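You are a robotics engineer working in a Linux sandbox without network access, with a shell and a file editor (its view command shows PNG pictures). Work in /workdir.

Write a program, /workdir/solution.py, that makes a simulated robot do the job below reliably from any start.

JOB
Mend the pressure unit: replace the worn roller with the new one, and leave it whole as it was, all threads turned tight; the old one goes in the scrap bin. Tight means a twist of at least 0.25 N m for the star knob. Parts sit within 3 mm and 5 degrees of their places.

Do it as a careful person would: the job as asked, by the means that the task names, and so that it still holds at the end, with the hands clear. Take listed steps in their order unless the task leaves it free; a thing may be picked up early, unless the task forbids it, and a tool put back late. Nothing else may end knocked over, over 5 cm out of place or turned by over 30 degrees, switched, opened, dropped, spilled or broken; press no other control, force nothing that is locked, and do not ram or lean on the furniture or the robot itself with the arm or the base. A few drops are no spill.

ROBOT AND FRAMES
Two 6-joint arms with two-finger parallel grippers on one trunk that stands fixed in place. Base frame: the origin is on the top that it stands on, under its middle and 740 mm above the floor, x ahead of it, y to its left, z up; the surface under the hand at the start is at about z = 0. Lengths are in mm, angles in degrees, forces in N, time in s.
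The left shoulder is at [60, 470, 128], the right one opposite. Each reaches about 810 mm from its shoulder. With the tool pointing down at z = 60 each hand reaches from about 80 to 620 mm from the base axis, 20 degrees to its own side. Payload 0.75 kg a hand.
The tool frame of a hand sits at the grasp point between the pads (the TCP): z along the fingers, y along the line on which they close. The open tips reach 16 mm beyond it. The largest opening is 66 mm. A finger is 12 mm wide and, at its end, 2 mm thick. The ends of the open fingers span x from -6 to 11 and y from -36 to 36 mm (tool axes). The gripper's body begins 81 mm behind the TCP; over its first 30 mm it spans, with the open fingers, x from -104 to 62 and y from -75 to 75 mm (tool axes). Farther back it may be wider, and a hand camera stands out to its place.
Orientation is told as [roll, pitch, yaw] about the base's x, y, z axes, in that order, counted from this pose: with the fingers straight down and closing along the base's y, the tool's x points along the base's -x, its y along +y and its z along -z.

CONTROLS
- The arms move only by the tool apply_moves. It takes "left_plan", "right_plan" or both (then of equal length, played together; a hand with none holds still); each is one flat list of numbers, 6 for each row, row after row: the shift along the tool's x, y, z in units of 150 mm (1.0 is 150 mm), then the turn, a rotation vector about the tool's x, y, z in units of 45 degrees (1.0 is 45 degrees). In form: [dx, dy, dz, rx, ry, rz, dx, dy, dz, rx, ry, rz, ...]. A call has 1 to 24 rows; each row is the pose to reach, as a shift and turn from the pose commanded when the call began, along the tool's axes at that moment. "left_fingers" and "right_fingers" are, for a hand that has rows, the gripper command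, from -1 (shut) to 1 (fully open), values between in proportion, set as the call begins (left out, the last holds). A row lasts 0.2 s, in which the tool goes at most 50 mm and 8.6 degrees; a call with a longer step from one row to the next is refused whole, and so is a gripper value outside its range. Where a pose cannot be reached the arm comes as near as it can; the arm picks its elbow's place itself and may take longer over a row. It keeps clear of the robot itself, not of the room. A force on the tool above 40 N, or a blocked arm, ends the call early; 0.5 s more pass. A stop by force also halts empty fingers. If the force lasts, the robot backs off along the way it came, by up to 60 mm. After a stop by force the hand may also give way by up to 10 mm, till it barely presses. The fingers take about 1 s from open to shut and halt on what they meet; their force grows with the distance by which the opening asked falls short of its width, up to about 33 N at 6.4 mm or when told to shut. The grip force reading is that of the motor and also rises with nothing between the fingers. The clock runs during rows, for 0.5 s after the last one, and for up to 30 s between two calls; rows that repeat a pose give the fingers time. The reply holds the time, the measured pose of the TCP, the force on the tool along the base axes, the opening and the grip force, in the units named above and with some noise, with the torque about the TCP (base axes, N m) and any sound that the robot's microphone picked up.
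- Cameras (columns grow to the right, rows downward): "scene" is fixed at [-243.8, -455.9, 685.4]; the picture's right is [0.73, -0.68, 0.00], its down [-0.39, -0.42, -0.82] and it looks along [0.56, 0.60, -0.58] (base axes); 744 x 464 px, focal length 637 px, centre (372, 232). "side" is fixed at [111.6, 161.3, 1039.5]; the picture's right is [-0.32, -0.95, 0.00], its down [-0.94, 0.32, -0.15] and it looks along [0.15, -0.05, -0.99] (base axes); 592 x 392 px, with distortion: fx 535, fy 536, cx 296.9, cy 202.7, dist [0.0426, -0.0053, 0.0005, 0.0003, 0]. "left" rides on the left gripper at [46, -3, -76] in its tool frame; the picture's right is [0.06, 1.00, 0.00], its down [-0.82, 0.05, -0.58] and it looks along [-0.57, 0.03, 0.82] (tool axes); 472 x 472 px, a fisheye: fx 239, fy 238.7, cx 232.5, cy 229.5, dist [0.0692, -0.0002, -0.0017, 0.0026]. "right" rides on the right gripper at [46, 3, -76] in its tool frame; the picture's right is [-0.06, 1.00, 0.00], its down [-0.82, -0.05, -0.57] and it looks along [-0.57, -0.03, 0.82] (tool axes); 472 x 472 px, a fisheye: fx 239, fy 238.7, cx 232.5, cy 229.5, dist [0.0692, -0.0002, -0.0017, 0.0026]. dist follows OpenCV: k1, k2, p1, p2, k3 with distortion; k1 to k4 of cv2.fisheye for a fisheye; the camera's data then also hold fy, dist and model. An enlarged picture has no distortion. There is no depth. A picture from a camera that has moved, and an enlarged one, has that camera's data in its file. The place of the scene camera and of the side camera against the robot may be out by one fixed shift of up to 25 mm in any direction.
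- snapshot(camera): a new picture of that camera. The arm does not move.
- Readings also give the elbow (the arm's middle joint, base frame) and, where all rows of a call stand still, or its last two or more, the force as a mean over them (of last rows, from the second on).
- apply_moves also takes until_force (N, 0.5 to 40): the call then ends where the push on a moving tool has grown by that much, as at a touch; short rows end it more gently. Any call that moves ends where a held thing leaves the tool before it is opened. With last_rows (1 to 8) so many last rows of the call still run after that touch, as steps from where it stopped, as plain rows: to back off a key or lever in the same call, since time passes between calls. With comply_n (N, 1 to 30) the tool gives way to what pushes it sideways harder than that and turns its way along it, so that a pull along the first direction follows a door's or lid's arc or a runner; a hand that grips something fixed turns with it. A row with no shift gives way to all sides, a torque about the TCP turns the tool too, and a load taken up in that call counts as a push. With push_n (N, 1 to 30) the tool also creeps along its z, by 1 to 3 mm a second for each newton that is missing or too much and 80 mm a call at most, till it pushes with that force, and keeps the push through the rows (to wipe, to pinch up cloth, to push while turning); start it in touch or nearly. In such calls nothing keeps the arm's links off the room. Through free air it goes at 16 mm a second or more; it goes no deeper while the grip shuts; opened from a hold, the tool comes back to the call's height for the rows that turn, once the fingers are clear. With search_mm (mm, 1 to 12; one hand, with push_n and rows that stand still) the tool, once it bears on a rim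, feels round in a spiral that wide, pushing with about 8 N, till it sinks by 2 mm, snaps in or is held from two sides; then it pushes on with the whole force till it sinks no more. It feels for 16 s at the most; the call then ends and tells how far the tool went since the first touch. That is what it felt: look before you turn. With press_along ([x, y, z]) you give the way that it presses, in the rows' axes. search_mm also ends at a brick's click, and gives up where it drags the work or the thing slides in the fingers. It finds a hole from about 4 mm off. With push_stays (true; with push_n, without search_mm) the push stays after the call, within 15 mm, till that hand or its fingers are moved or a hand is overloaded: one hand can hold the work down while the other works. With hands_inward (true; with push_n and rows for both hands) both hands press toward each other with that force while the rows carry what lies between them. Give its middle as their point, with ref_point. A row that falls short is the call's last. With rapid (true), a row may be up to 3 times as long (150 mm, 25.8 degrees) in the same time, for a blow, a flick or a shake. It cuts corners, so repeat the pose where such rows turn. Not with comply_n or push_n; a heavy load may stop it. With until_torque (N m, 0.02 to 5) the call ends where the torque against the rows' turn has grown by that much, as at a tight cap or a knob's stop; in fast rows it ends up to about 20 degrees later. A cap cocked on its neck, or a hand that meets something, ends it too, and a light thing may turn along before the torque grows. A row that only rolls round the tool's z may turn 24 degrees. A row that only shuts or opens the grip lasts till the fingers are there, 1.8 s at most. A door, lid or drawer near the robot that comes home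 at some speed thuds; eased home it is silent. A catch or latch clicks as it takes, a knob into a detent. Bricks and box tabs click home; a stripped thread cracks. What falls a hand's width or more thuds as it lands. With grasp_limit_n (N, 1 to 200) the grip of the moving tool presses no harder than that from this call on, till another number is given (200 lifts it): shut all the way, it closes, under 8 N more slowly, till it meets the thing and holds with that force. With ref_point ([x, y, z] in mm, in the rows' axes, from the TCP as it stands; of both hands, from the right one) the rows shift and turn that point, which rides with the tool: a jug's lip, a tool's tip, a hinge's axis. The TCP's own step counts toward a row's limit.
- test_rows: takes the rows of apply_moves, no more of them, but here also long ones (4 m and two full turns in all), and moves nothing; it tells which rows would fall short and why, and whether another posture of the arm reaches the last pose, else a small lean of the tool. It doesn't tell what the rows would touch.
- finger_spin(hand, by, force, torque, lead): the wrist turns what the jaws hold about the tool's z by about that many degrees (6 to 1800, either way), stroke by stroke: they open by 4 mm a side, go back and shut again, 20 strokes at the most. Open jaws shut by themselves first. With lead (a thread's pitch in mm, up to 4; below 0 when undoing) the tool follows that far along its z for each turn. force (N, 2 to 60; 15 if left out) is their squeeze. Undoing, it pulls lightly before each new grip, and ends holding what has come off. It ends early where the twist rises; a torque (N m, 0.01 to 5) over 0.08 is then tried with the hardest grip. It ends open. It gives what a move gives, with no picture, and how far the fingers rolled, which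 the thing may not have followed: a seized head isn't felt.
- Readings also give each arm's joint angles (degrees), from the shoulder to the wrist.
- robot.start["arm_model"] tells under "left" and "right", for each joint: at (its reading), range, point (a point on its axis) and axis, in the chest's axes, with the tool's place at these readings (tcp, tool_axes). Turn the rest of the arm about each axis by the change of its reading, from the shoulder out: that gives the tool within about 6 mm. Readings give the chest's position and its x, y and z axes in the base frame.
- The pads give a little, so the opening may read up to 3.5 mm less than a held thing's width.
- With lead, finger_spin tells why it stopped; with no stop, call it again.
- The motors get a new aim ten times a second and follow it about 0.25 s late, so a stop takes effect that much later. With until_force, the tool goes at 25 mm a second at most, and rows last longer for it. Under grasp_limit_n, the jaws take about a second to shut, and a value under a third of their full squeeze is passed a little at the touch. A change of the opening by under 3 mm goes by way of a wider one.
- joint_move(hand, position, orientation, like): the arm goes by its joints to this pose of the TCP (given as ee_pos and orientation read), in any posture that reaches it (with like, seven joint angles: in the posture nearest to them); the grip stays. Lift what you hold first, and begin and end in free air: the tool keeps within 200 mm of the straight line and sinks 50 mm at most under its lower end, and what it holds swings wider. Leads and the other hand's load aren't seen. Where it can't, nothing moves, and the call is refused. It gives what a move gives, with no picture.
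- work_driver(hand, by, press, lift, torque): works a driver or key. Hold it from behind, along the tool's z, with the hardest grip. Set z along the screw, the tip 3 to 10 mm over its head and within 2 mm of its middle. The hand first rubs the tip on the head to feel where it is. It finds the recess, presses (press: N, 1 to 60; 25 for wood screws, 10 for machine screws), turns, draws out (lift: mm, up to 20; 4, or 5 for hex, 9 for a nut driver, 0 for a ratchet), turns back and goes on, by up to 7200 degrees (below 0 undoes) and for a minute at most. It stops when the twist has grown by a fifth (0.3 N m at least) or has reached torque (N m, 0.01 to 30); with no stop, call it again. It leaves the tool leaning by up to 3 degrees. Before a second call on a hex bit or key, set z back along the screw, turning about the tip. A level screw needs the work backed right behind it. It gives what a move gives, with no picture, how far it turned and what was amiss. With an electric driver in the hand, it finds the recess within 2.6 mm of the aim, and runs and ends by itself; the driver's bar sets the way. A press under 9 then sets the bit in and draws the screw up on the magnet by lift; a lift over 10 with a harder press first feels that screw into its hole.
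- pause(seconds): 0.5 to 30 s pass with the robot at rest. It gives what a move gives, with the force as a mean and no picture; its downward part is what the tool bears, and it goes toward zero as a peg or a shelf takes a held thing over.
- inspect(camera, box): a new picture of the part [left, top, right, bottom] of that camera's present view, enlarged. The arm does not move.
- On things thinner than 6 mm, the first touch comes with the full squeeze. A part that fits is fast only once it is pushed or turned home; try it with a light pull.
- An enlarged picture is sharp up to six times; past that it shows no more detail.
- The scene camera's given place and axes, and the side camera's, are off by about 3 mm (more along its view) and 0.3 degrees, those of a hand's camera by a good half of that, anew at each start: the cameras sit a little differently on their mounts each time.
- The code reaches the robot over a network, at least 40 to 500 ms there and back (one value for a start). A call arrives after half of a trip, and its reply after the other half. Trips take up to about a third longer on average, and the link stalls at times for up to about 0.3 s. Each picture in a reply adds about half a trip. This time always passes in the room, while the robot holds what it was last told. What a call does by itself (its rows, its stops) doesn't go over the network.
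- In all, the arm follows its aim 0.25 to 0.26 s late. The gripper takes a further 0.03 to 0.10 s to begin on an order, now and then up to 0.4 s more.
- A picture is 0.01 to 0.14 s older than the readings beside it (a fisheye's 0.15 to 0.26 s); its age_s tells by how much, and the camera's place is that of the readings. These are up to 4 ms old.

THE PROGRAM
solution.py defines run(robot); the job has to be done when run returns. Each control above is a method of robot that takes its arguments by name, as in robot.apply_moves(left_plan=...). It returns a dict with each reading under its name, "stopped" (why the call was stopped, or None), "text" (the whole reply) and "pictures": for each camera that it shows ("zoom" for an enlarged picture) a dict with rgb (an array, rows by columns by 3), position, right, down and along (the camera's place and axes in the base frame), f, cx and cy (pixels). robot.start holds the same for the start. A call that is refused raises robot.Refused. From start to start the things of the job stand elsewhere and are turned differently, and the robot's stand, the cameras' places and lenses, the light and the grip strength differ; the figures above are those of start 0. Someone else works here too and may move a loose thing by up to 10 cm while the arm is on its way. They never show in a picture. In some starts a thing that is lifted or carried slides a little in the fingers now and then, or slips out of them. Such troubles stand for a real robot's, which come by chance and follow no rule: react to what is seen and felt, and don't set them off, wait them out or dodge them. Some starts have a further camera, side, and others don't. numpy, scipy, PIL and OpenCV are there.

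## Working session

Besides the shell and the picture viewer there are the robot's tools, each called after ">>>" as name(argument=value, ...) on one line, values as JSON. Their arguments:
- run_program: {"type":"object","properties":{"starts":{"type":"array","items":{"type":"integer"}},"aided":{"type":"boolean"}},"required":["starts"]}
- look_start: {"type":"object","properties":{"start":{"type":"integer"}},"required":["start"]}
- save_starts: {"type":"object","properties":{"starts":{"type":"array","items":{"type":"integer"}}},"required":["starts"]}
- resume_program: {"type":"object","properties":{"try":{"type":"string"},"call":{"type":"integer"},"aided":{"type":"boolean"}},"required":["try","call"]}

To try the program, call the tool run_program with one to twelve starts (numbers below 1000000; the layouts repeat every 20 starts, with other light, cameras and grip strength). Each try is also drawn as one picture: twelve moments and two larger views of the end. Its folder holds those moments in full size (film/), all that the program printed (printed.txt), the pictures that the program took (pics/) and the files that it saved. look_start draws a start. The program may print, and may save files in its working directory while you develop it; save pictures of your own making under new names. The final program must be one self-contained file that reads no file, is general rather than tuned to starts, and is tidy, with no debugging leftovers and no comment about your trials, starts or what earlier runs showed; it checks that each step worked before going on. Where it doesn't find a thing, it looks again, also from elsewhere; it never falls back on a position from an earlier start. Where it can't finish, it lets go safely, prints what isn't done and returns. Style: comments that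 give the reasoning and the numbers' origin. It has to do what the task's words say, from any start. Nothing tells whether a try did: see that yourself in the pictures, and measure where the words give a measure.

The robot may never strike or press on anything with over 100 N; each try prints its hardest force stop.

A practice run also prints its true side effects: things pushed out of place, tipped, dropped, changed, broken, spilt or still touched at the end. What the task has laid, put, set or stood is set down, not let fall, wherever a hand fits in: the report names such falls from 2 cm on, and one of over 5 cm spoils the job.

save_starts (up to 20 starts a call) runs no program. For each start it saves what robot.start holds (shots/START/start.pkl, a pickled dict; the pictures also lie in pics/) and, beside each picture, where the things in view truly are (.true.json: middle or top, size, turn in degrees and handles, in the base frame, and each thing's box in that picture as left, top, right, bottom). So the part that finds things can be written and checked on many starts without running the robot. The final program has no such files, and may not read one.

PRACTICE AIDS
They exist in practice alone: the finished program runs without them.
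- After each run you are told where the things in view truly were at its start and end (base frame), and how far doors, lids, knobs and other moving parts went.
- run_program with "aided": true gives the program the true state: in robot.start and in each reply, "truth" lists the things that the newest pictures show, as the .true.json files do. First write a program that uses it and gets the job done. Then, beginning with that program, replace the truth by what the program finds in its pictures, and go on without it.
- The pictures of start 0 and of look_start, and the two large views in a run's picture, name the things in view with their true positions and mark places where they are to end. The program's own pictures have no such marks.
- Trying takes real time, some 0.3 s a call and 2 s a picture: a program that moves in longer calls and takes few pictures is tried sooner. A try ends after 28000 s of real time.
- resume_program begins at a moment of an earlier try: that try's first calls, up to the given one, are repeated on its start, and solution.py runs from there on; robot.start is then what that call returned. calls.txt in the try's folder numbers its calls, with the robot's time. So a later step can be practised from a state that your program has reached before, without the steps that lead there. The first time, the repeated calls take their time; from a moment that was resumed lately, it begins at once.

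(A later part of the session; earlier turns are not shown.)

```bash
cd /workdir && sed -n 1,390p src/40_job.py
```

```text
# ---------------------------------------------------------------- finding, taking and laying down

FLATTEST = -np.cos(np.radians(57))      # the tool's z, upward part: leaning more, the body meets the table


def hand_points(gap):
    """Points on the hand at this opening: the fingers' backs from the tips up, slides, camera, body, wrist."""
    backs = [((-2 - 0.17 * up, 9 + 0.2 * up), (gap / 2 + 3 + 0.38 * up,), 16 - up) for up in range(0, 57, 8)]
    rest = [((-17, 22), (gap / 2 + 12, gap / 2 + 42), -50), ((35, 70), (0, 20), -65),
            ((-104, -75, -45, -15, 20, 62), (8, 25, 42, 59, 75), -81), ((-104, -20, 62), (0, 75), -120),
            ((-104, -50, 50), (0, 50), -145), ((-104, -50, 50), (0, 50), -170)]
    return np.array([[x, side * y, z] for xs, ys, z in backs + rest for side in (-1, 1) for x in xs for y in ys])


class Bench:
    """Both arms, the table and the loose things on it."""

    def __init__(self, robot):
        self.robot = robot
        self.arms = [Arm(robot, side) for side in ("left", "right")]
        self.survey, self.table = Survey(self.arms), Table()
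        self.parts = self.knob, self.plate, self.worn, self.new, self.bin = make_parts()
        self.base = Part("base", block(np.r_[BASE_HALF, BASE_TOP]), None, [], [])
        self.busy = set(self.arms)      # the arms that are not withdrawn
        self.failed_grips = []
        self.spins = np.array([0, 110, -110])       # the sides from which a hand looks, in their turn

    def nearest_arm(self, point):
        return min(self.arms, key=lambda arm: norm(point[:2] - arm.shoulder[:2]))

    def solids(self, without=None):
        """(rings, pose) of the base, the row of pins, the steel roller and the parts that are not in a hand."""
        unit, held = self.survey.unit, [arm.part for arm in self.arms]
        return [(self.base.rings, unit), (block(np.array([PIN_X + 6, 9, STUD_TOP])), unit),
                (self.new.rings, unit @ pose([-PIN_X, 0, ROLLER_SEAT + ROLLER_H / 2])),
                *((each.rings, each.pose) for each in self.parts
                  if each.pose is not None and each not in (without, *held))]

    def heights(self):
        return self.table.heights([carry(T, rings) for rings, T in self.solids()])

    def room(self):
        """How far the table is bare round each of its cells."""
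        return ndimage.distance_transform_edt(self.heights() == 0) * Table.CELL

    def choose(self, arm, poses, costs, gap, target, then=()):
        """Of many tool poses the cheapest (cost, pose) in reach, with the hand clear of all but the target.

        To the given costs are added those of little room, a stretched arm and a turn of the wrist.
        then are further poses, in the tool's frame, that have to be possible as well.
        """
        stages = np.array([pose(), *then])
        hand = np.concatenate([carry(stage, hand_points(gap)) for stage in stages])
        points = poses[:, None, :3, 3] + hand @ poses[:, :3, :3].transpose(0, 2, 1)
        room = np.min([clearance(rings, T, points).min(1) for rings, T in self.solids(without=target)], 0)
        # Of other things there are only upper bounds, too high beside tall ones: a few points may seem to be under.
        others = self.table.other_heights([carry(T, rings) for rings, T in self.solids()])
        under = ramp(ndimage.maximum_filter(others, 3)[self.table.cells(points)] + 1 - points[..., 2], 0, 15).sum(1)
        stretch = np.maximum(arm.stretch(poses), arm.stretch(raised(poses, 70)))    # it has to lift there too
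        costs = (costs + 50 * under + 60 * ramp(room, 8, 3) + np.maximum(stretch - REACH + 40, 0)
                 - 10 * poses[:, :3, 0] @ arm.tool[:3, 0])
        for i in [i for i in np.argsort(costs) if stretch[i] < REACH and under[i] < 10 and room[i] > 3][:300]:
            if all(arm.posture(T) is not None for T in poses[i] @ stages):
                return costs[i], poses[i]
        return np.inf, None

    def withdraw(self, arm):
        """Take a hand up and to its own side, where the other one doesn't come."""
        if arm.tool[2, 3] < 150:
            arm.move(self.within_reach(arm, raised(arm.tool, 160 - arm.tool[2, 3])))
        arm.move(pose([260, 0.75 * arm.shoulder[1], 230], DOWN))
        self.busy.discard(arm)

    @staticmethod
    def within_reach(arm, T):
        """The pose, drawn toward the shoulder as far as need be."""
        while arm.stretch(T) > REACH:
            T = pose(5 * unit_vector((arm.shoulder - T[:3, 3]) * [1, 1, 0])) @ T
        return T

    def travel(self, arm, goal):
        """Up, across and down to a pose, with the load or the tips 15 mm above all that is on the way."""
        for other in self.busy - {arm}:
            self.withdraw(other)
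        self.busy.add(arm)
        load = carry(arm.held, arm.part.rings) if arm.part else hand_points(arm.gap)[:4]
        way = np.linspace(arm.tool[:3, 3], goal[:3, 3], 40)
        tallest = ndimage.maximum_filter(self.heights(), 29)[self.table.cells(way)].max()      # within 70 mm
        # Nothing loose is taller than the unit, and the bin may have been moved onto the way.
        floor = np.clip(tallest, 2 * BIN_HALF[2], KNOB_SEAT + KNOB_H) + 15
        lifts = [floor - carry(T, load)[..., 2].min() for T in (arm.tool, goal)]
        for T, lift in zip((arm.tool, goal), lifts):
            if lift > 3 and norm(step_to(arm.tool, goal)[[0, 1, 3, 4, 5]]) > 25:
                arm.move(self.within_reach(arm, raised(T, lift)))
        arm.move(goal)

    def look(self, arm):
        view = arm.look()
        if view.camera[2, 3] > 200:     # from nearer, small patches of the table's colour look wide
            self.table.add(view)
        return view

    def hover(self, arm, point, spin, distance=210):
        """Aim the tool at a point of the table, leaning toward the shoulder as far as the reach asks.

        From 210 mm a pixel covers about a millimetre, and the whole unit shows between the fingers.
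        """
        for lean in range(0, 45, 5):
            T = (upright(point, 0, arm.bearing(point)) @ turned(y=-lean) @ turned(z=spin)
                 @ pose([20, 0, distance], DOWN))
            if arm.stretch(T) < REACH - 15:
                break
        self.travel(arm, self.within_reach(arm, T))

    def search(self, part, view):
        """The pose of a part that lies on the table in this view, or has fallen onto the unit; or None."""
        others = sum(each.cover(view, each.pose) for each in self.parts
                     if each not in (part, self.bin) and each.pose is not None)
        unit = self.survey.unit
        ground = np.max([Table.bare(view), self.base.cover(view, unit), yellow(view)], 0)      # table, base and bin

        def possible(T, level):     # beside the base, on it clear of the pins and rollers, or above them
            outside = clearance(self.base.rings, unit, T[:3, 3] * [1, 1, 0])
            if level != BASE_TOP:
                return (outside > 0) == (level == 0)
            return outside < part.radius / 2 and all(clearance(*solid, T[:3, 3]) > 0 for solid in self.solids(part))

        best, found = 0, None
        for level in (0,) if part is self.bin else (0, BASE_TOP, PLATE_SEAT + PLATE_HALF[2]):
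            centre, half = (unit[:2, 3], 150) if level else (view.camera[:2, 3], 330)
            score, T = part.search(view, others * (level <= BASE_TOP), ground, np.r_[centre, level], half)
            if score > best + 0.1 and possible(T, level):
                best, found = score, T
            if best > SURE_FIT:
                break
        return found

    def spot(self, part, view, in_doubt=False, least=SURE_FIT):
        """Bring the pose of a loose part up to date from a view. False if the view doesn't show it.

        If a search finds nothing better, it is taken to be where it was when least of its outline fits there.
        """
        T, share = (None, 0) if part.pose is None else part.fit(view, part.pose, ON_TABLE)
        if share < GOOD_FIT or in_doubt or T[2, 2] > 0.9 and part.shows_underside(view, T):
            found = self.search(part, view)
            T = T if found is None and share > least else found
        if T is not None:
            part.pose = T if part.pose is None else part.twin_near(T, part.pose)
        return T is not None

    def find(self, part):
        """Look where the part was last, then over the rest of the table, then from other sides."""
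        def seen(place, spin, distance, in_doubt):
            arm = self.nearest_arm(place)
            self.hover(arm, place, spin, distance)
            return self.spot(part, self.check_held(arm) if arm.part else self.look(arm), in_doubt)

        def in_range(T):        # where a hand can hover
            return np.clip(T[:2, 3], [180, -420], [450, 420])

        places, last = [np.array([x, y]) for y in (-100, 100, -300, 300) for x in (380, 200)], part.pose
        if last is not None:
            places = [in_range(last)] + sorted(places, key=lambda place: norm(place - last[:2, 3]))
        for spin, place in itertools.product(self.spins, places):
            if seen(place, spin, 210, False):       # what seems far off or tipped over gets a second look
                tipped = part.pose[2, 2] < 0.9
                if not tipped and norm(part.pose[:2, 3] - place) < 150:
                    return
                if seen(in_range(part.pose), spin, 150 if tipped else 210, True):
                    return
            part.pose = last
        raise Stuck(f"the {part.name} is nowhere to be seen")

    def plan_grip(self, arm, part, most_tilt, shifts=(0,)):
        """The best (cost, tool pose) on a part as it lies: if need be, tilted about the closing line or shifted.

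        An upright hand on its middle is best, with both pads at the same height.
        """
        ways = np.array(list(itertools.product(range(-most_tilt, most_tilt + 1, 15), shifts)))
        changes = np.array([pose(PADS + [shift, 0, 0]) @ turned(y=tilt) @ pose(-PADS) for tilt, shift in ways])
        spin = turned(z=30 * (part is self.knob and part.pose[2, 2] < 0.9))     # tipped, it has two lobes level
        poses = ((part.pose @ part.twins @ spin @ part.grip)[:, None] @ changes).reshape(-1, 4, 4)
        costs = (np.tile((ways ** 2).sum(1), len(part.twins)) + lean_of(poses) ** 2) / 40 + 300 * np.abs(poses[:, 2, 1])
        if part is self.plate:      # its ends are alike, but if it can it goes back the way round that it was
            costs += 40 * (poses[:, :3, 0] @ part.pose[:3, 0] < 0)
        for T in self.failed_grips:
            costs += 100 * (norm(poses[:, :3, 3] - T[:3, 3], axis=1) < 10) * (np.abs(poses[:, :3, 1] @ T[:3, 1]) > 0.9)
        usable = poses[:, 2, 2] < FLATTEST
        return self.choose(arm, poses[usable], costs[usable], part.opening, part)

    def follow(self, arm, part, T):
        """Look at a part that the hand is nearing, and shift the planned tool pose T along with it."""
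        before = part.pose
        if not self.spot(part, self.look(arm), least=0.35):     # it may be half hidden, or in the hand's shadow
            raise Retry(f"the {part.name} is gone", part)
        moved = norm(step_to(before, part.pose) * [1, 1, 1, 2, 2, 2])       # a degree swings the hand's body 2 mm
        if moved > 20:      # the grip has to be planned anew; seen at the picture's edge, it needs a better look
            raise Retry(f"the {part.name} has moved", part if moved > 50 else None)
        return part.pose @ inv(before) @ T

    def drag(self, part):
        """Draw a part that no finger gets beside 45 mm toward the open, pressing on its top with the shut tips."""
        arm, middle = self.nearest_arm(part.pose[:3, 3]), part.pose[:3, 3]
        top = carry(part.pose, part.rings)[..., 2].max()
        spins = np.array([upright(middle, top + 8, yaw) for yaw in range(0, 360, 15)])
        poses = np.concatenate([spins @ turned(y=tilt) @ pose([PADS[0], 0, 16], DOWN) for tilt in range(-30, 31, 15)])
        T = self.choose(arm, poses, lean_of(poses) ** 2 / 40, 0, part)[1]
        if T is None:
            self.spins = np.roll(self.spins, 1)     # from another side it may be seen to lie otherwise
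            raise Retry(f"the {part.name} lies where no hand can get at it", part)
        ways = 45 * spins[:, :3, 0]
        way = ways[self.room()[self.table.cells(middle + ways)].argmax()]
        self.travel(arm, raised(T, 45))
        T = self.follow(arm, part, T)
        arm.fingers(0)
        arm.move(T, pace=8)
        arm.push(raised(T, -18), 2, 6)
        arm.move(pose(way) @ raised(arm.tool, -2), pace=4, gain=0)
        arm.move(raised(arm.tool, 45), pace=12)     # still shut: opening in its bore, the tips would lift it
        arm.fingers(OPEN_GAP)
        self.find(part)

    def take(self, arm, part, grip):
        """Close the fingers on a part, looking from 60 mm away and again with them around it."""
        self.travel(arm, raised(grip @ pose([0, 0, -30]), 30))
        grip = self.follow(arm, part, grip)
        self.failed_grips.append(grip)      # until it has worked
        arm.move(grip @ pose([0, 0, -40]))
        arm.fingers(part.opening)
        free = arm.force[2]
        arm.move(grip @ pose([0, 0, -3]), pace=5)
        grip = self.follow(arm, part, grip)
        if arm.force[2] - free < 9:
            arm.settle(grip, within=(1, 1, 1, 1.5, 1.5, 2))
        else:       # a finger has met something beside the part; it may be deep enough all the same
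            arm.relax()
        self.close(arm, part)
        self.failed_grips.pop()

    def close(self, arm, part):
        """Shut the fingers, and check by their opening that they hold the part."""
        arm.fingers(0)
        if not arm.holds(part):
            raise Retry(f"the fingers have missed the {part.name}", part)
        arm.part, arm.held = part, inv(arm.tool) @ part.pose
        arm.held[1, 3] = 0      # closing centres it

    def let_go(self, arm, back=45):
        """Take the strain off, open the fingers and draw them back; 45 mm clears a roller."""
        if arm.part:
            arm.part.pose = arm.tool @ arm.held
        arm.part = None
        arm.relax()
        if back:
            arm.fingers(min(arm.gap + 16, OPEN_GAP))    # there may be no room for more
            arm.move(arm.tool @ pose([0, 0, -back]), pace=12)
        arm.fingers(OPEN_GAP)

    def unload(self, arm):
        """Free a hand where it is; a load is first lowered until it rests on something."""
        if arm.part and arm.holds(arm.part):
            arm.push(raised(arm.tool, -arm.tool[2, 3]), 3, 8)
        self.let_go(arm)

    def check_held(self, arm):
        """Measure how the part sits in the fingers, where it may have slid or swung. Gives the view."""
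        part, view = arm.part, self.look(arm)
        pads = arm.tool @ pose(PADS)
        fits = []
        for slide, swing in itertools.product((0, 7, 14), (0, -20, 20)):
            guess = raised(pads @ turned(y=swing) @ pose(-PADS) @ arm.held, -slide)
            fits.append(part.fit(view, guess, IN_HAND, pads))
            if fits[-1][1] > SURE_FIT:
                break
        T, share = max(fits, key=lambda fit: fit[1])
        if share > GOOD_FIT:
            arm.held = inv(arm.tool) @ T
        part.pose = arm.tool @ arm.held
        view.clear *= 1 - part.cover(view, part.pose)
        return view

    def look_past_load(self, arm, above):
        """A view of what is under a tool pose, from 40 mm aside, so that the load doesn't hide it."""
        self.travel(arm, self.within_reach(arm, above @ pose([-40, 0, 0])))
        return self.check_held(arm)

    def set_down(self, arm, place):
        """Lower the held part to the pose place and on by feel, until the surface bears it; then let go."""
        self.travel(arm, raised(place, 20) @ inv(arm.held))
        self.check_held(arm)
        arm.move(raised(place, 6) @ inv(arm.held), pace=8)
        arm.push(raised(place, -10) @ inv(arm.held), 2, 6)
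        self.let_go(arm)

    def park(self, arm, taker):
        """Stand the held part on a free piece of the table that the taker reaches well."""
        part = arm.part
        for rest in part.rests:     # gripped very askew, it can only be turned part of the way at a time
            lay = min(rest @ part.twins @ inv(arm.held), key=lambda T: T[2, 2])
            if lay[2, 2] < FLATTEST:
                break
        turns = np.array([turned(z=yaw) @ lay for yaw in range(0, 360, 20)])
        slanting = inv(lay) @ raised(turned(x=45) @ turned(z=90) @ pose(axes=DOWN), rest[2, 3])
        then = [] if rest is part.rests[0] else [slanting]      # the next grip, half way toward its top
        for _ in range(5):
            room, away = self.room(), self.table.distance(taker.shoulder)
            # Best are 35 mm of room for the fingers, a short way, and the middle of the taker's reach.
            costs = (3 * np.maximum(part.radius + 35 - room, 0) + 0.15 * self.table.distance(arm.tool[:3, 3])
                     + np.maximum(np.abs(away - 370) - 80, 0))
            # An upright hand reaches 535 mm, a tilted one 670; at x under 130 the trunk is in the arms' way.
            good = (room > part.radius + 12) & (away < (535 if taker is arm else 670)) & (self.table.grid[..., 0] > 130)
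            spots, costs = self.table.grid[::3, ::3][good[::3, ::3]], costs[::3, ::3][good[::3, ::3]]
            poses = np.repeat(turns[None], len(spots), 0)
            poses[..., :3, 3] += spots[:, None]
            T = self.choose(arm, poses.reshape(-1, 4, 4), costs.repeat(len(turns)), part.opening, part, then)[1]
            if T is None:
                break
            # Things may have been moved since the spot was seen.
            place, view = T @ arm.held, self.look_past_load(arm, raised(T, 110))
            view.clear = cv2.erode(view.clear, np.ones((25, 25)))       # the load may sit more askew than it seems
            bare, seen = view.flat(Table.bare(view), self.table.grid)
            taken = seen & (bare < 0.5) & (self.table.distance(place[:3, 3]) < part.radius + 15)
            if taken.sum() < 12:        # cells: more than a stain, less than the knob
                return self.set_down(arm, place)
            self.table.seen[taken] = ROLLER_H
        raise Stuck(f"there is no room to lay the {part.name} down")

    def fetch(self, arm, part, most_tilt=0):
        """Get a part from the table into this hand. Far off, cramped or tipped over, it is stood anew first."""
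        if arm.part:
            return
        for other in [each for each in self.arms if each.part]:
            self.park(other, arm)
        shifts = range(-50, 51, 25) if part is self.plate else (0,)
        detour = 100        # what a handover counts against a grip of this hand's own, more each time
        for _ in range(7):
            grip = self.plan_grip(arm, part, most_tilt)[1] if lean_of(part.pose) < 20 else None
            hand = arm
            if grip is None:
                plans = {each: self.plan_grip(each, part, 180, shifts) for each in self.arms}
                hand = min(plans, key=lambda each: plans[each][0] + detour * (each is not arm))
                detour *= 1 if hand is arm else 3
                if plans[hand][1] is None:
                    self.drag(part)
                    continue
            self.take(hand, part, plans[hand][1] if grip is None else grip)
            hand.move(raised(hand.tool, 30), pace=10)
            self.check_held(hand)
            if grip is not None:
                return
            self.park(hand, arm)
        raise Stuck(f"the {part.name} can't be taken the right way up")


# ---------------------------------------------------------------- the job

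class Job(Bench):
    """The work on the unit.

    Forces are felt as the change from the motors' reading in free air, which wanders by about 3 N:
    4 to 6 N is a touch, 9 N a part that doesn't give, and 12 N or more a jam.
    """

    def __init__(self, robot):
        super().__init__(robot)
        self.fitter = None          # the arm that works on the unit
        self.lost = []              # what has to be found anew before the work goes on
        self.running = [0.1]        # twists read while the knob ran free, beginning with a usual one
        roller = pose([PIN_X, 0, ROLLER_SEAT + ROLLER_H / 2])
        self.seats = {self.knob: pose([0, 0, KNOB_SEAT + KNOB_H / 2]), self.worn: roller, self.new: roller,
                      self.plate: pose([0, 0, PLATE_SEAT + PLATE_HALF[2]])}
        # How far a part has to rise from its seat to leave its pin or the stud.
        self.depths = {self.knob: STUD_TOP - KNOB_SEAT, self.plate: STUD_TOP - PLATE_SEAT,
                       self.worn: PIN_TOP - ROLLER_SEAT, self.new: PIN_TOP - ROLLER_SEAT}

    def seat(self, part):
        return self.survey.unit @ self.seats[part]

    def off_seat(self, part):
        """How far the part is beside and above its seat, and how far it is turned from it."""
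        step = step_to(self.seat(part), part.twin_near(part.pose, self.seat(part)))
        return norm(step[:2]), step[2], norm(step[3:] if part is self.plate else step[3:5])

    def on_unit(self, part):
        """Whether the part is over its seat; one that has fallen beside its pin is a radius or more away."""
        beside, above, _ = self.off_seat(part)
        return beside < 12 and above > -8

    def first_view(self, arm):
        """Learn how the camera sits on its hand and how it shows the table's colour."""
```

```bash
cd /workdir && sed -n 391,760p src/40_job.py
```

```text
        arm.reset_aim()
        for _ in range(4):
            arm.fingers(OPEN_GAP)
            picture = arm.picture()
            arm.mount = fit_mount(picture, arm.read, arm.gap)
            if arm.mount is not None:
                view = View(picture, arm.tool, arm.mount, arm.gap)
                arm.table_colour = table_colour(view)
                return view
            arm.move(pose([-30, 0.08 * arm.shoulder[1], 0]) @ arm.tool)     # for another backdrop to the fingers
        raise Stuck(f"the {arm.side} hand's camera does not show its fingers")

    def find_unit(self, places, guesses=()):
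        """Look for the unit at these places, then elsewhere and from other sides. The finder will work on it."""
        for spin, place in itertools.product((0, 110), places + [np.array([300, y]) for y in (100, -100, 300, -300)]):
            arm = self.fitter or self.nearest_arm(place)
            self.hover(arm, place, spin - arm.bearing(place))
            view = self.check_held(arm) if arm.part else arm.look()
            if self.survey.find_unit(arm, view, [*guesses] or guess_units(view)):
                self.fitter = arm
                return
        raise Stuck("the unit is nowhere to be seen")

    def calibrate(self, arm):
        """Learn an arm's errors from two views of the unit, with the wrist turned between them."""
        good = 0
        for spin in (-50, 110, 30, -110) if arm is self.fitter else (-60, 60, -120, 0, 120):
            self.hover(arm, self.survey.place, spin)
            view = arm.look()
            if self.survey.lock(arm, view):
                self.table.add(view)
                good += 1
                if good == 2:
                    break
        if arm.side not in self.survey.seen_from:
            raise Retry(f"the {arm.side} hand's camera does not make out the unit")

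    def survey_table(self):
        """Calibrate both hands on the unit, and make sure that all is there before taking it apart."""
        views = [self.first_view(arm) for arm in self.arms]
        self.find_unit([guess[:3, 3] for view in views for guess in guess_units(view)])
        for arm in sorted(self.arms, key=lambda arm: arm is not self.fitter):
            self.calibrate(arm)
        for part in self.knob, self.plate, self.worn:
            part.pose = self.seat(part)
        self.find(self.bin)
        self.find(self.new)

    def see_unit(self, view, needed=True):
        """Bring the unit's place and the arm's error up to date from a view over the unit.

        Two marks may lie up to 16 mm from where they were; a single one is believed within 5 mm only.
        """
        arm = self.fitter
        pins = arm.part is not self.plate and self.on_unit(self.plate)      # they stand out on the blue plate only
        if not any(self.survey.update(arm, view, pins, reach, least, loose=least > 1)
                   for reach, least in ((7, 2), (16, 2), (5, 1))) and needed:
            raise Retry("the unit is not where it was", self.survey)
        if arm.part:
            arm.part.pose = arm.tool @ arm.held

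    def work_pose(self, part):
        """The tool's pose on a seated part: the camera over the roller's end, where it sees two bolts."""
        for yaw in (0, -20, 20) if part in (self.worn, self.new) else (0, 180):
            T = self.seat(part) @ turned(z=yaw) @ part.grip
            if self.fitter.posture(raised(T, 70)) is not None:
                return T
        raise Stuck("the unit is out of reach")

    def inspect(self, part):
        """Look at a part from just above its seat. False if it is not there, at any height on its pin."""
        self.travel(self.fitter, raised(self.work_pose(part), 50))
        view = self.look(self.fitter)
        self.see_unit(view)
        fits = []
        for rise in np.arange(0, self.depths[part] + 1, 6):
            fits += [part.fit(view, raised(self.seat(part), rise) @ turned(z=yaw), ON_PIN)
                     for yaw in ((0, 20, 40) if part is self.knob else (0,))]       # its lobes repeat at 60
            T, share = max(fits, key=lambda fit: fit[1])
            if share > SURE_FIT:
                break
        if share > GOOD_FIT:
            part.pose = T
        return share > GOOD_FIT

    def check_seated(self, part):
        """See that a part is in its place, a little more strictly than the 3 mm and 5 degrees asked for."""
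        seen = self.inspect(part)
        beside, above, askew = self.off_seat(part)
        if not seen or beside > 2.5 or above > 2 or askew > 4:
            raise Retry(f"the {part.name} does not sit", part)

    def lift_off(self, part):
        """Draw the plate or a roller straight up off its pins."""
        arm = self.fitter
        if not self.inspect(part):
            raise Retry(f"the {part.name} is not in its place", part)
        grip = raised(self.work_pose(part), self.off_seat(part)[1])
        arm.move(raised(grip, 38))
        arm.settle(grip, within=(0.8, 0.8, 1, 1, 1, 1))
        self.close(arm, part)
        if arm.push(raised(self.work_pose(part), self.depths[part] + 8), 5, 14):
            raise Retry(f"the {part.name} jams on its pin")
        self.check_held(arm)
        # If it has slid in the fingers, it may still be on the pin.
        arm.push(raised(arm.tool, max(self.depths[part] + 8 - self.off_seat(part)[1], 0.1)), 5, 14)

    def align(self, part):
        """Hold the part 4 mm over its pin, looking and correcting in turn. Gives its seated pose.

        The pins' chamfers take up about a millimetre, so 0.8 mm is near enough.
        """
        arm, depth = self.fitter, self.depths[part]
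        # The first look is from a little aside, where the load leaves at least one bolt in view.
        aside = raised(self.work_pose(part) @ pose([25, 14, 0]) @ inv(part.grip), depth + 22)
        self.travel(arm, aside @ inv(self.as_held(part)))
        mouth = raised(pose(), -part.rests[0][2, 3])        # of the bore, on the part's underside
        for attempt in range(4):
            self.see_unit(self.check_held(arm), needed=not attempt)
            seat = self.work_pose(part) @ inv(part.grip)
            goal, point = raised(seat, depth + 4) @ mouth, self.as_held(part) @ mouth
            if not attempt:
                arm.move(raised(goal, 14) @ inv(point), pace=10)
            elif norm(step_to(arm.tool @ point, goal)[:2]) < 0.8:
                break
            arm.settle(goal, point, within=(0.6, 0.6, 1.5, 0.8, 0.8, 0.6 if part is self.plate else 3))
        return seat

    def as_held(self, part):
        """The part's pose in the fitter's hand: of those that look alike, the one nearest to the planned grip."""
        self.fitter.held = part.twin_near(self.fitter.held, inv(part.grip))
        return self.fitter.held

    def put_on(self, part):
        """Slide the plate or the new roller down over its pins, and see that it sits."""
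        arm = self.fitter
        if arm.part or not self.on_unit(part):
            self.fetch(arm, part)
        elif self.off_seat(part)[1] > 2:
            self.lift_off(part)
        else:
            return self.check_seated(part)
        for _ in range(4):
            seat = self.align(part)
            home = raised(seat, -5) @ inv(arm.held)
            while arm.push(home, 3, 9) and arm.tool[2, 3] > home[2, 3] + 9 and arm.rub():
                pass        # with half a millimetre of play it may hang on the pin's edge
            self.see_unit(self.check_held(arm), needed=False)
            if self.off_seat(part)[1] < 2:
                self.let_go(arm)
                return self.check_seated(part)
            arm.push(raised(seat, self.depths[part] + 8) @ inv(arm.held), 5, 14)
        if self.lift_clear(arm):
            self.park(arm, arm)     # a fresh grip may hold it straighter
        raise Retry(f"the {part.name} does not go down over its pin")

    def grip_knob(self, wrist):
        """Close on the knob on its stud, with the last joint within 30 degrees of the given angle."""
        arm, knob = self.fitter, self.knob
        angle = wrist - arm.q[5]
        angle += wrap(yaw_of(knob.pose) - yaw_of(arm.tool) - angle, 60)
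        yaw = yaw_of(arm.tool) + angle
        arm.roll(angle)
        T, share = knob.fit(self.look(arm), upright(knob.pose[:2, 3], knob.pose[2, 3], yaw), ON_STUD)
        if share < GOOD_FIT:
            raise Retry("the star knob is not on its stud", knob)
        knob.pose = upright(T[:2, 3], T[2, 3], yaw_of(T))
        arm.settle(knob.pose @ knob.grip, within=(0.7, 0.7, 1.5, 1, 1, 3))
        self.close(arm, knob)

    def turn_knob(self, wrist):
        """Turn the last joint to this angle, following the thread up or down."""
        angle = wrist - self.fitter.q[5]
        self.fitter.roll(angle, PITCH * angle / 360)
        if angle < 0:
            self.running.append(self.fitter.twist)

    def reach_knob(self):
        """Bring the open fingers down over the knob on its stud."""
        if not self.inspect(self.knob):
            raise Retry("the star knob is not on its stud", self.knob)
        self.fitter.move(raised(self.fitter.tool, -25))
        self.fitter.move(raised(self.fitter.tool, 10), pace=4)      # to learn what a free, slow rise reads

    def undo_knob(self):
        """Turn the knob up stroke by stroke, until a light pull takes it along: some 8 mm at 1 mm a stroke."""
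        arm = self.fitter
        self.reach_knob()
        for _ in range(10):
            self.grip_knob(30 - WRIST_END)
            self.turn_knob(WRIST_END)
            if not arm.push(raised(arm.tool, 14), 2, 9):
                self.check_held(arm)
                return
            self.let_go(arm, back=0)
        raise Retry("the star knob does not come off")

    def take_off(self, part, taker):
        """Take a part off the unit and lay it down where the taker reaches it."""
        if not self.fitter.part and self.on_unit(part):
            if part is self.knob:
                self.undo_knob()
            else:
                self.lift_off(part)
        if self.fitter.part:
            self.park(self.fitter, taker)

    def in_bin(self, part):
        return (np.abs(carry(inv(self.bin.pose), part.pose[:3, 3])) < BIN_HALF + [-15, -15, 0]).all()

    def place_in_bin(self, arm):
        """Carry the worn roller over the bin, and see that the bin is still there. Gives its pose on the floor."""
        for _ in range(4):
            middle = self.bin.pose[:2, 3]
            poses = upright(middle, BIN_FLOOR + ROLLER_H / 2) @ self.worn.twins @ inv(arm.held)
            T = self.choose(arm, poses[poses[:, 2, 2] < 0], 0, OPEN_GAP, self.bin)[1]
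            if T is None:
                raise Stuck("the scrap bin is out of reach")
            if not self.spot(self.bin, self.look_past_load(arm, raised(T, 130))):
                self.find(self.bin)
            if norm(self.bin.pose[:2, 3] - middle) < 12:    # the open fingers have 16 mm to its walls
                return T @ arm.held
        raise Retry("the scrap bin does not stay in its place")

    def scrap_roller(self):
        """Stand the worn roller in the bin; if that is on the other side, it changes hands on the table."""
        arm = self.nearest_arm(self.bin.pose[:3, 3])
        self.take_off(self.worn, arm)
        if not arm.part:
            self.find(self.bin)
            if self.in_bin(self.worn):
                return
        self.fetch(arm, self.worn, 30)
        self.set_down(arm, self.place_in_bin(arm))
        arm.move(raised(arm.tool, 40))
        if not self.spot(self.worn, self.look(arm)) or not self.in_bin(self.worn):
            raise Retry("the worn roller is not in the bin", self.worn)

    def start_knob(self):
        """Set the knob on the stud and turn it until a light pull no longer lifts it."""
        arm = self.fitter
        self.fetch(arm, self.knob)
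        for _ in range(4):
            arm.push(raised(self.align(self.knob), -3) @ inv(arm.held), 1.5, 4)
            self.turn_knob(-WRIST_END)
            if arm.push(raised(arm.tool, 8), 2, 9):
                return self.let_go(arm, back=0)
        raise Retry("the star knob's thread does not catch")

    def tighten(self):
        """Turn the knob on in steps, as far as the wrist goes. True once it is tight.

        On its seat the twist grows by 0.02 N m a degree. What the wrist reads while the knob
        runs free is taken for friction.
        """
        arm, twist = self.fitter, 0.0
        arm.roll(-5, -PITCH / 2)
        while twist < TIGHT and arm.q[5] > 10 - WRIST_END:
            arm.send([arm.aim @ turned(z=12 if twist < 0.1 else 3)] * 2)
            twist = arm.twist - np.median(self.running)
            if twist < 0.1:
                self.running.append(arm.twist)
        return twist >= TIGHT

    def fit_knob(self):
        """Run the knob down in whole strokes, and by feel for the last two millimetres."""
        arm = self.fitter
        if arm.part or not self.on_unit(self.knob):
            self.start_knob()
        else:
            self.reach_knob()
        for _ in range(10):
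            self.grip_knob(WRIST_END - 30)
            if self.off_seat(self.knob)[1] > 2:     # a stroke takes it 1 mm down
                self.turn_knob(-WRIST_END)
            elif self.tighten():
                self.let_go(arm)
                return self.check_seated(self.knob)
            self.let_go(arm, back=0)
        raise Retry("the star knob does not get tight")

    def lift_clear(self, arm):
        """Lift a hand's load clear of what is under it. False if it has none, or a pin or the thread holds it."""
        part = arm.part
        if not part or not arm.holds(part):
            return False
        arm.relax()
        part.pose = arm.tool @ arm.held
        left = self.depths[part] + 3 - self.off_seat(part)[1]
        if self.on_unit(part) and left > 0 and arm.push(raised(arm.tool, left + 6), 2, 12):
            return False
        arm.move(self.within_reach(arm, raised(arm.tool, 25)), pace=10)
        return True

    def recover(self):
        """After a slip or a knock: get the hand clear, and find what it has lost."""
        for arm in list(self.busy):
            if not self.lift_clear(arm):
                self.lost += [arm.part] if arm.part else []
                self.unload(arm)
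            arm.reset_aim()
        while self.lost:
            if self.lost[-1] is self.survey:
                self.find_unit_again()
            else:
                self.find_again(self.lost[-1])
            self.lost.pop()

    def find_unit_again(self):
        """Try the bolts' pattern up to 10 cm round the unit's last place; what sat on it has gone along."""
        before, riders = self.survey.unit, [part for part in self.seats if self.on_unit(part)]
        shifts = sorted(itertools.product(range(-100, 101, 20), repeat=2), key=norm)
        self.find_unit([before[:3, 3]], [before @ upright(shift, 0) for shift in shifts])
        for part in riders:
            part.pose = self.survey.unit @ inv(before) @ part.pose

    def find_again(self, part):
        """A part lost near its seat may have slid down its pin; else it lies somewhere on the table."""
        if self.off_seat(part)[0] > 30 or not self.inspect(part):
            part.pose = upright(part.pose[:2, 3], 0, yaw_of(part.pose)) @ part.rests[0]
            self.find(part)

    def steps(self):
        return [(self.survey_table, "finding the parts"),
                (lambda: self.take_off(self.knob, self.fitter), "taking the star knob off"),
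                (lambda: self.take_off(self.plate, self.fitter), "taking the bridge plate off"),
                (self.scrap_roller, "scrapping the worn roller"),
                (lambda: self.put_on(self.new), "fitting the new roller"),
                (lambda: self.put_on(self.plate), "fitting the bridge plate"),
                (self.fit_knob, "fitting and tightening the star knob")]

    def attempt(self, step):
        """Do a step. Each one begins from wherever its part is, so that it can simply be repeated."""
        for tries in range(8):
            try:
                if tries:
                    self.recover()
                return step()
            except Retry as trouble:
                print(f"Trying again, as {trouble}.")
                self.lost += [trouble.lost] if trouble.lost else []
        raise Stuck("a step went wrong eight times")

    def leave(self):
        """Lay down what a hand still holds, and take both hands away. One stage failing doesn't stop the next."""
        for arm in list(self.busy):
                if self.lift_clear(arm):
                    self.park(arm, arm)
                if arm.gap < OPEN_GAP - 3:
                    self.unload(arm)
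                self.withdraw(arm)


def run(robot):
    job = Job(robot)
    to_do = job.steps()
    try:
        while to_do:
            job.attempt(to_do[0][0])
            to_do.pop(0)
        print("The unit is mended, and the worn roller is in the scrap bin.")
    except Exception as reason:     # whatever has gone wrong, the hands must let go safely
        print(f"Stopped: {reason}. Not done: {', '.join(name for _, name in to_do)}.")
    job.leave()
```

```bash
cd /workdir && cat dev/hooks.py dev/inj4.py dev/ds.py dev/vf.py; tail -60 runs/040_start22/log.txt | cut -c1-220
```

```text
# ======== DEV HOOKS
import pickle as _pk, time as _time, traceback as _tb, base64 as _b64, zlib as _zl
np.set_printoptions(precision=1,suppress=True,linewidth=220,floatmode='fixed')
_log=open('log.txt','w'); _views=open('views.pkl','wb'); _S={'n':0,'v':0,'job':None,'truth':{},'t':0,'d':0}
def LOG(*a,print=print): print(*a,file=_log,flush=True)
def rpy(T): return Rotation.from_matrix(T[:3,:3]@DOWN).as_euler('xyz',degrees=True)
def PS(T): return 'None' if T is None else f'{T[:3,3]} z{np.degrees(T[:3,2])} yaw {yaw_of(T):.1f}'
class Spy:
    def __init__(s,r): s.r=r; s.start=r.start; s.Refused=r.Refused
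    def __getattr__(s,n):
        def f(**k):
            _S['n']+=1; _S['call']=n+' '+str({a:(len(b)//6 if a.endswith('plan') else np.round(b,2).tolist() if not isinstance(b,str) else b) for a,b in k.items() if a not in('like','hand')}).replace("'",'').replace('left_','').replace('right_','')
            r=getattr(s.r,n)(**k)
            for t in r.get('truth',[]):
                if 'centre' in t:
                    v=(t['centre'],t['yaw'],t['tilt'])
                    if _S['truth'].get(t['name'],v)!=v: LOG('      TRUTH',t['name'],*v)
                    _S['truth'][t['name']]=v
            return r
        return f
_take=Arm.take
def take(s,r):
    _take(s,r); k=s.side; _S['t']=r['time_s']
    extra=[l for l in r['text'].split('\n') if not l.startswith(('left_','right_','time_s','chest','left joints','right joints'))]
    LOG(f"#{_S['n']} {r['time_s']} {k[0]} {_S.get('call','').replace('apply_moves ','')} -> {s.tool[:3,3]} {rpy(s.tool)} F{np.array(s.force)} Tz {s.twist} gap {s.gap}",*extra)
    if r.get('stopped') or any('ound' in l or 'hear' in l for l in extra): LOG('!!',_S['n'],*extra)
Arm.take=take
_look=Arm.look
def look(s):
    v=_look(s); _S['v']+=1; v.n=_S['v']-1; LOG(f"#{_S['n']} view {v.n}")
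    _pk.dump(dict(side=s.side,pic=v.picture,tool=v.tool,mount=v.mount,gap=v.gap,table=s.table_colour,truth=dict(_S['truth']),call=_S['n'],unit=_S['job'].survey.unit,poses={p.name:p.pose for p in _S['job'].parts}),_views); _views.flush()
    return v
Arm.look=look
_up=Survey.update
def up(s,arm,view,*a,**k):
    b=inv(s.unit)@arm.tool; _S['spots']=''; r=_up(s,arm,view,*a,**k); LOG('  . update v',view.n,r,_S['spots'],step_to(b,inv(s.unit)@arm.tool),'unit',s.place,'in unit',(inv(s.unit)@arm.tool)[:3,3])
    _pk.dump(dict(fix=view.n,tool=view.tool,unit=s.unit),_views); _views.flush()
    return r
Survey.update=up
_fs=find_spot
def find_spot(*a):
    r=_fs(*a); _S['spots']+='-' if r is None else 'x'; return r
_fit=Part.fit
def fit(s,view,guess,*a,**k):
    T,sh=_fit(s,view,guess,*a,**k); LOG(f'  . fit v {view.n} {s.name} {sh:.2f}',step_to(guess,T),PS(T),'in hand',(inv(view.tool)@T)[:3,3],'true',_S['truth'].get(s.name,''))
    _pk.dump(dict(fit=view.n,name=s.name,guess=guess,T=T,share=sh,a=a,k=k),_views)
    return T,sh
Part.fit=fit
def _wrap(C,n):
    f=getattr(C,n)
    def g(s,*a,**k):
        d=lambda x: getattr(x,'name',None) or getattr(x,'side',None) or (f'{x[:3,3]}' if getattr(x,'shape',0)==(4,4) else 'view' if isinstance(x,View) else ' '.join(map(d,x)) if isinstance(x,tuple) else f'{x:.2f}' if isinstance(x,float) else getattr(x,'__name__',None) or str(x))
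        LOG('>'*(_S['d']+1),n,*map(d,a),f"#{_S['n']} t{_S['t']}"); _S['d']+=1
        try:
            r=f(s,*a,**k)
            if r is not None and not isinstance(r,View): LOG('<'*_S['d'],n,d(r))
            return r
        except Exception as e:
            if not hasattr(e,'told'): e.told=1; LOG('!!',_S['n'],n,repr(e),'' if isinstance(e,(Retry,Stuck)) else _tb.format_exc())
            raise
        finally: _S['d']-=1
    setattr(C,n,g)
for C in (Bench,Job):
    for n,f in list(vars(C).items()):
        if callable(f) and not isinstance(f,staticmethod) and n not in ('__init__','nearest_arm','heights','look','seat','off_seat','on_unit','work_pose','as_held','steps','see_unit','check_held','spot','travel','choose','in_bin','solids','room'): _wrap(C,n)
for n in ('push','settle'): _wrap(Arm,n)
def _state(job):
    P=list(job.parts)
    return dict(n=_S['n'],arms=[{**{k:getattr(a,k) for k in ('error','aim','mount','table_colour','held','drag')},'L':{k and P.index(k):v for k,v in a.leads.items()},'part':P.index(a.part) if a.part else None} for a in job.arms],
        survey=dict(place=job.survey.place,cov=job.survey.cov,seen_from=job.survey.seen_from),seen=job.table.seen.astype(np.int16),poses=[p.pose for p in P],busy=[a in job.busy for a in job.arms],fitter=job.arms.index(job.fitter) if job.fitter else None)
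def CHECK(name): _pk.dump(_state(_S['job']),open(f'state_{name}.pkl','wb')); LOG('CHECK',name,_S['n'],_S['t'])
def RESTORE(job,blob):
    st=_pk.loads(_zl.decompress(_b64.b64decode(blob))); _S['n']=st['n']
    for a,d in zip(job.arms,st['arms']): l=d.pop('lead',None); vars(a).update(d); a.leads={None:l} if l is not None else {None if k is None else job.parts[k]:v for k,v in d['L'].items()}; a.part=None if d['part'] is None else job.parts[d['part']]
    vars(job.survey).update(st['survey']); job.table.seen=st['seen'].astype(float); job.fitter=job.arms[st['fitter']]
    for p,T in zip(job.parts,st['poses']): p.pose=T
    job.busy={a for a,b in zip(job.arms,st['busy']) if b}
_RESUME=None
_ji=Job.__init__
def ji(s,robot):
    _S['job']=s; _ji(s,robot)
    if _RESUME: RESTORE(s,_RESUME[1])
Job.__init__=ji
_steps=Job.steps
def steps(s):
    out=[]
    for i,st in enumerate(_steps(s)):
        if _RESUME and i<_RESUME[0]: continue
        def mk(i,f):
            def g():
                if i not in _S: _S[i]=1; CHECK(i)
                return f()
            return g
        out.append(tuple(mk(i,x) if callable(x) else x for x in st) if isinstance(st,tuple) else mk(i,st))
    return out
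Job.steps=steps
_run=run
def run(robot):
    try: _run(Spy(robot))
    except Exception: LOG('!! CRASH',_tb.format_exc()); print(_tb.format_exc()[-300:])
    CHECK('end'); print('calls',_S['n'],'t',_S['t'],'cpu',round(_time.process_time()))
# practice: the fingers let go at random moments of the real job
_send=Arm.send; _R={}
def send(s,aims,gap=None):
    rng=_R.setdefault('rng',np.random.default_rng(int(s.robot.start['pictures']['left']['rgb'].sum())+_SEED)); job=_S['job']; p=s.part
    if p and gap is None and rng.random()<(1+.2*len(aims))/_EVERY:
        T=s.tool@s.held; u=step_to(job.seat(p),T)
        if T[2,3]>p.rests[0][2,3]+12 and not (norm(u[:2])<5 and u[2]<job.depths[p]):
            k=rng.integers(len(aims))+1; _send(s,aims[:k]); T=s.tool@s.held; s.part=None
            _send(s,[s.aim]*3,min(s.gap+12,66)); _send(s,[s.aim]*2,0); s.part=p; s.look()
            c,yaw,tilt=_S['truth'][p.name]; U=inv(job.survey.unit)
            LOG('!!P',p.name.split()[-1 if p in(job.knob,job.plate) else 0],f'v{_S["v"]}',np.round(carry(U,T[:3,3])).astype(int),np.round(carry(U,c)).astype(int),round(tilt))
            if not s.holds(p): raise Retry(f"the {p.name} has slipped out")
            aims=aims[k-1:]
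    return _send(s,aims,gap)
Arm.send=send; _EVERY=38; _SEED=0
_print=print
def print(*a): str(a[0]).startswith('Trying') or (LOG('!!P',*a),_print(*a))
"""ds.py name run:view ...: trace a search"""
from ts import *
_f=Part.fit
def fit(s,v,g,*a,**k):
    T,sh=_f(s,v,g,*a,**k); out.append((round(sh,2),int(np.degrees(np.arccos(g[2,2]))),int(g[2,3]),T[:3,3].round().astype(int).tolist(),round(float(brass(v)[s.cover(v,T)>0].mean()),2))); return T,sh
Part.fit=fit
n=[k for k in parts if sys.argv[1] in k][0]
for a in sys.argv[2:]:
    run,i=a.replace('/','_start').split(':'); d=get(run)[int(i)]; out=[]; F=bench(d).search(parts[n],mk(d))
    print(a,d['truth'].get(n),'->',None if F is None else (F[:3,3],int(np.degrees(np.arccos(F[2,2])))))
    best={}
    for o in sorted(out): best[o[1:3]]=o
    print('   ',*[str(o).replace('np.float64','').replace(' ','') for o in best.values()])
"""vf.py run:view ... [z]: views with the fits drawn"""
import sys; sys.path.insert(0,'/workdir/dev')
from core import *
from lv import *
np.set_printoptions(precision=1,suppress=True,linewidth=200,floatmode='fixed')
parts={p.name:p for p in make_parts()}; _c={}
def get(run):
    if run not in _c: _c[run]=load(run)
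    return _c[run]
def mk(d): return View(d['pic'],d['tool'],d['mount'],d['gap'],d['table'])
def draw(d,zoom,size=472):
    v=mk(d); M=np.array([[size/472,0,0],[0,size/472,0]]); px=[]
    if d.get('fits'):
        f=max(d['fits'],key=lambda f:f['share']); p=parts[f['name']]; v.tool=f.get('tool',v.tool); px=v.pixels(carry(f['T'],p.outline(v,f['T'])[0]))
        if zoom and len(px): c=(px.max(0)+px.min(0))/2; k=size/(np.ptp(px,axis=0).max()+40); M=np.array([[k,0,size/2-k*c[0]],[0,k,size/2-k*c[1]]])
    im=cv2.warpAffine(255*(v.rgb/255)**.75,M,(size,size),flags=cv2.INTER_CUBIC).clip(0,255).astype(np.uint8)
    for p in px: cv2.circle(im,tuple((M@np.r_[p,1]).round().astype(int).tolist()),1,(0,255,0),-1)
    return im
if __name__=='__main__':
    A=[a for a in sys.argv[1:] if a!='z']; ims=[]; lab=[]
    for a in A:
        run,ii=a.split(':')
        for i in ii.split(','): ims.append(draw(get(run)[int(i)],'z' in sys.argv)); lab.append(run.split('start')[1]+':'+i)
    sheet(ims,min(4,len(ims)),'a',lab)
#330 630.8 l joint_move {position: [332.97, -140.95, 99.36], orientation: [3.14, -36.38, -60.62]} -> [ 332.1 -137.9   58.8] [  2.9 -32.9 -58.1] F[  6.3 -18.5  -4.8] Tz 0.03 gap 55.6 stops so far: 2, the hardest at 40 N
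>> put_on new roller #330 t630.8
>>> fetch left new roller #330 t630.8
>>> align new roller #330 t630.8
      TRUTH new roller [324.0, -126.0, 39.0] -118.0 75
#331 632.3 l {plan: 7} -> [ 326.4 -125.3   45.8] [  3.3 -29.0 -58.1] F[-3.7  7.4 -2.7] Tz 0.05 gap 55.6 stops so far: 3, the hardest at 40 N stopped in row 3 (left hand): the force on the tool passed its limit at 40 N (t
!! 331 stops so far: 3, the hardest at 40 N stopped in row 3 (left hand): the force on the tool passed its limit at 40 N (the readings are from after the stop); the commanded pose is now the measured one
!! 331 align Retry('a move was stopped (stopped in row 3 (left hand): the force on the tool passed its limit at 40 N (the readings are from after the stop); the commanded pose is now the measured one)') 
>> recover #331 t632.3
>>> lift_clear left #331 t632.3
      TRUTH new roller [327.0, -131.0, 49.0] -120.0 76
#332 633.5 l {plan: 1} -> [ 328.2 -130.6   55.8] [  3.0 -30.4 -58.1] F[ -0.1   0.3 -10.1] Tz -0.05 gap 55.6 stops so far: 3, the hardest at 40 N
      TRUTH new roller [324.0, -129.0, 57.0] -118.0 75
#333 635.4 l {plan: 6} -> [ 326.3 -128.5   63.7] [  2.9 -29.4 -58.2] F[-3.1  7.3 -3.0] Tz -0.01 gap 55.6 stops so far: 4, the hardest at 40 N stopped in row 5 (left hand): the force on the tool passed its limit at 40 N (
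!! 333 stops so far: 4, the hardest at 40 N stopped in row 5 (left hand): the force on the tool passed its limit at 40 N (the readings are from after the stop); the commanded pose is now the measured one
!! 333 lift_clear Stuck('a move was stopped (stopped in row 5 (left hand): the force on the tool passed its limit at 40 N (the readings are from after the stop); the commanded pose is now the measured one)') 
!!P Stopped: a move was stopped (stopped in row 5 (left hand): the force on the tool passed its limit at 40 N (the readings are from after the stop); the commanded pose is now the measured one). Not done: fitting the new
> leave #333 t635.4
>> lift_clear left #333 t635.4
      TRUTH new roller [325.0, -130.0, 64.0] -119.0 76
#334 636.6 l {plan: 1} -> [ 326.6 -129.3   71.6] [  2.8 -29.9 -58.2] F[ 1.7 -0.6 -9.7] Tz -0.05 gap 55.6 stops so far: 4, the hardest at 40 N
      TRUTH new roller [322.0, -123.0, 68.0] -118.0 75
#335 638.1 l {plan: 6} -> [ 323.6 -122.9   75.2] [  2.9 -29.2 -58.4] F[-1.9  5.5 -3.3] Tz 0.04 gap 55.6 stops so far: 5, the hardest at 40 N stopped in row 3 (left hand): the force on the tool passed its limit at 40 N (t
!! 335 stops so far: 5, the hardest at 40 N stopped in row 3 (left hand): the force on the tool passed its limit at 40 N (the readings are from after the stop); the commanded pose is now the measured one
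!! 335 lift_clear Stuck('a move was stopped (stopped in row 3 (left hand): the force on the tool passed its limit at 40 N (the readings are from after the stop); the commanded pose is now the measured one)') 
>> unload left #335 t638.1
>>> push [ 323.6 -122.9    0.0] 3 8 #335 t638.1
      TRUTH new roller [322.0, -125.0, 68.0] -119.0 76
#336 639.7 l {plan: 3} -> [ 323.4 -124.5   74.8] [  2.7 -29.6 -58.4] F[ 1.2 -5.6 -4.5] Tz -0.02 gap 55.6 stops so far: 5, the hardest at 40 N
      TRUTH new roller [323.0, -125.0, 68.0] -119.0 76
#337 641.3 l {plan: 3} -> [ 324.4 -124.2   75.0] [  3.1 -29.7 -58.6] F[  3.7 -10.6  -2.6] Tz 0.0 gap 55.6 stops so far: 5, the hardest at 40 N
      TRUTH new roller [322.0, -124.0, 68.0] -119.0 75
#338 642.8 l {plan: 3} -> [ 323.6 -123.8   75.1] [  2.8 -29.5 -58.5] F[-0.2 -0.5 -3.8] Tz -0.01 gap 55.6 stops so far: 5, the hardest at 40 N
      TRUTH new roller [322.0, -124.0, 68.0] -119.0 76
#339 644.6 l {plan: 3} -> [ 323.7 -123.9   75.4] [  2.8 -29.6 -58.5] F[-0.6  0.5 -4.1] Tz -0.03 gap 55.6 stops so far: 5, the hardest at 40 N
#340 646.2 l {plan: 3} -> [ 323.7 -123.9   75.6] [  2.8 -29.6 -58.4] F[-0.4  0.5 -3.9] Tz -0.02 gap 55.6 stops so far: 5, the hardest at 40 N
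      TRUTH new roller [322.0, -124.0, 68.0] -119.0 75
#341 647.8 l {plan: 3} -> [ 323.6 -123.7   75.8] [  2.8 -29.5 -58.5] F[-4.1 11.6 -5.8] Tz -0.02 gap 55.6 stops so far: 5, the hardest at 40 N
      TRUTH new roller [322.0, -123.0, 66.0] -118.0 75
#342 649.4 l {plan: 3} -> [ 323.7 -122.7   73.3] [  2.8 -29.4 -58.0] F[-1.5  2.7 -4.4] Tz -0.04 gap 55.6 stops so far: 5, the hardest at 40 N
#343 651.0 l {plan: 3} -> [ 323.7 -122.8   73.4] [  2.9 -29.4 -58.3] F[-2.5  6.8 -3.4] Tz 0.02 gap 55.6 stops so far: 5, the hardest at 40 N
      TRUTH new roller [322.0, -124.0, 67.0] -118.0 75
#344 652.6 l {plan: 3} -> [ 323.8 -123.2   73.6] [  2.9 -29.5 -58.3] F[-0.5  3.4 -2.9] Tz 0.04 gap 55.6 stops so far: 5, the hardest at 40 N
      TRUTH new roller [321.0, -124.0, 66.0] -119.0 75
#345 654.2 l {plan: 3} -> [ 323.3 -123.7   73.6] [  2.8 -29.4 -58.6] F[-6.9 15.5 -4.0] Tz -0.02 gap 55.6 stops so far: 5, the hardest at 40 N
      TRUTH new roller [322.0, -124.0, 67.0] -118.0 75
#346 655.8 l {plan: 3} -> [ 323.8 -123.8   73.7] [  2.7 -29.5 -58.1] F[-4.0 11.1 -3.0] Tz 0.02 gap 55.6 stops so far: 5, the hardest at 40 N
      TRUTH new roller [322.0, -124.0, 65.0] -118.0 75
#347 657.4 l {plan: 3} -> [ 323.1 -123.4   72.1] [  2.9 -29.3 -58.6] F[-4.6 13.0 -2.7] Tz 0.0 gap 55.6 stops so far: 5, the hardest at 40 N
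      TRUTH new roller [284.0, -83.0, 23.0] 168.0 180
#348 659.2 l {plan: 3, fingers: 1.0} -> [ 324.5 -124.1   72.6] [  3.2 -29.6 -58.6] F[-2.6  7.0 -0.9] Tz -0.04 gap 66.0 stops so far: 5, the hardest at 40 N
#349 661.4 l {plan: 2, fingers: -1.0} -> [ 324.4 -124.2   72.8] [  3.2 -29.6 -58.7] F[-4.2 11.5 -1.3] Tz -0.02 gap 0.0 stops so far: 5, the hardest at 40 N
#350 view 53
!!P new v54 [174  -3  64] [135 -44  23] 180
!! 350 push Retry('the new roller has slipped out') 
>> withdraw left #350 t661.4
#351 664.7 l {plan: 8} -> [ 312.5 -100.9  189.2] [  2.6 -32.8 -58.6] F[ 1.0 -0.1 -5.4] Tz -0.02 gap 0.0 stops so far: 5, the hardest at 40 N
!! 351 withdraw Retry('the new roller has slipped out') 
CHECK end 351 664.7
!!P calls 351 t 664.7 cpu 21
```

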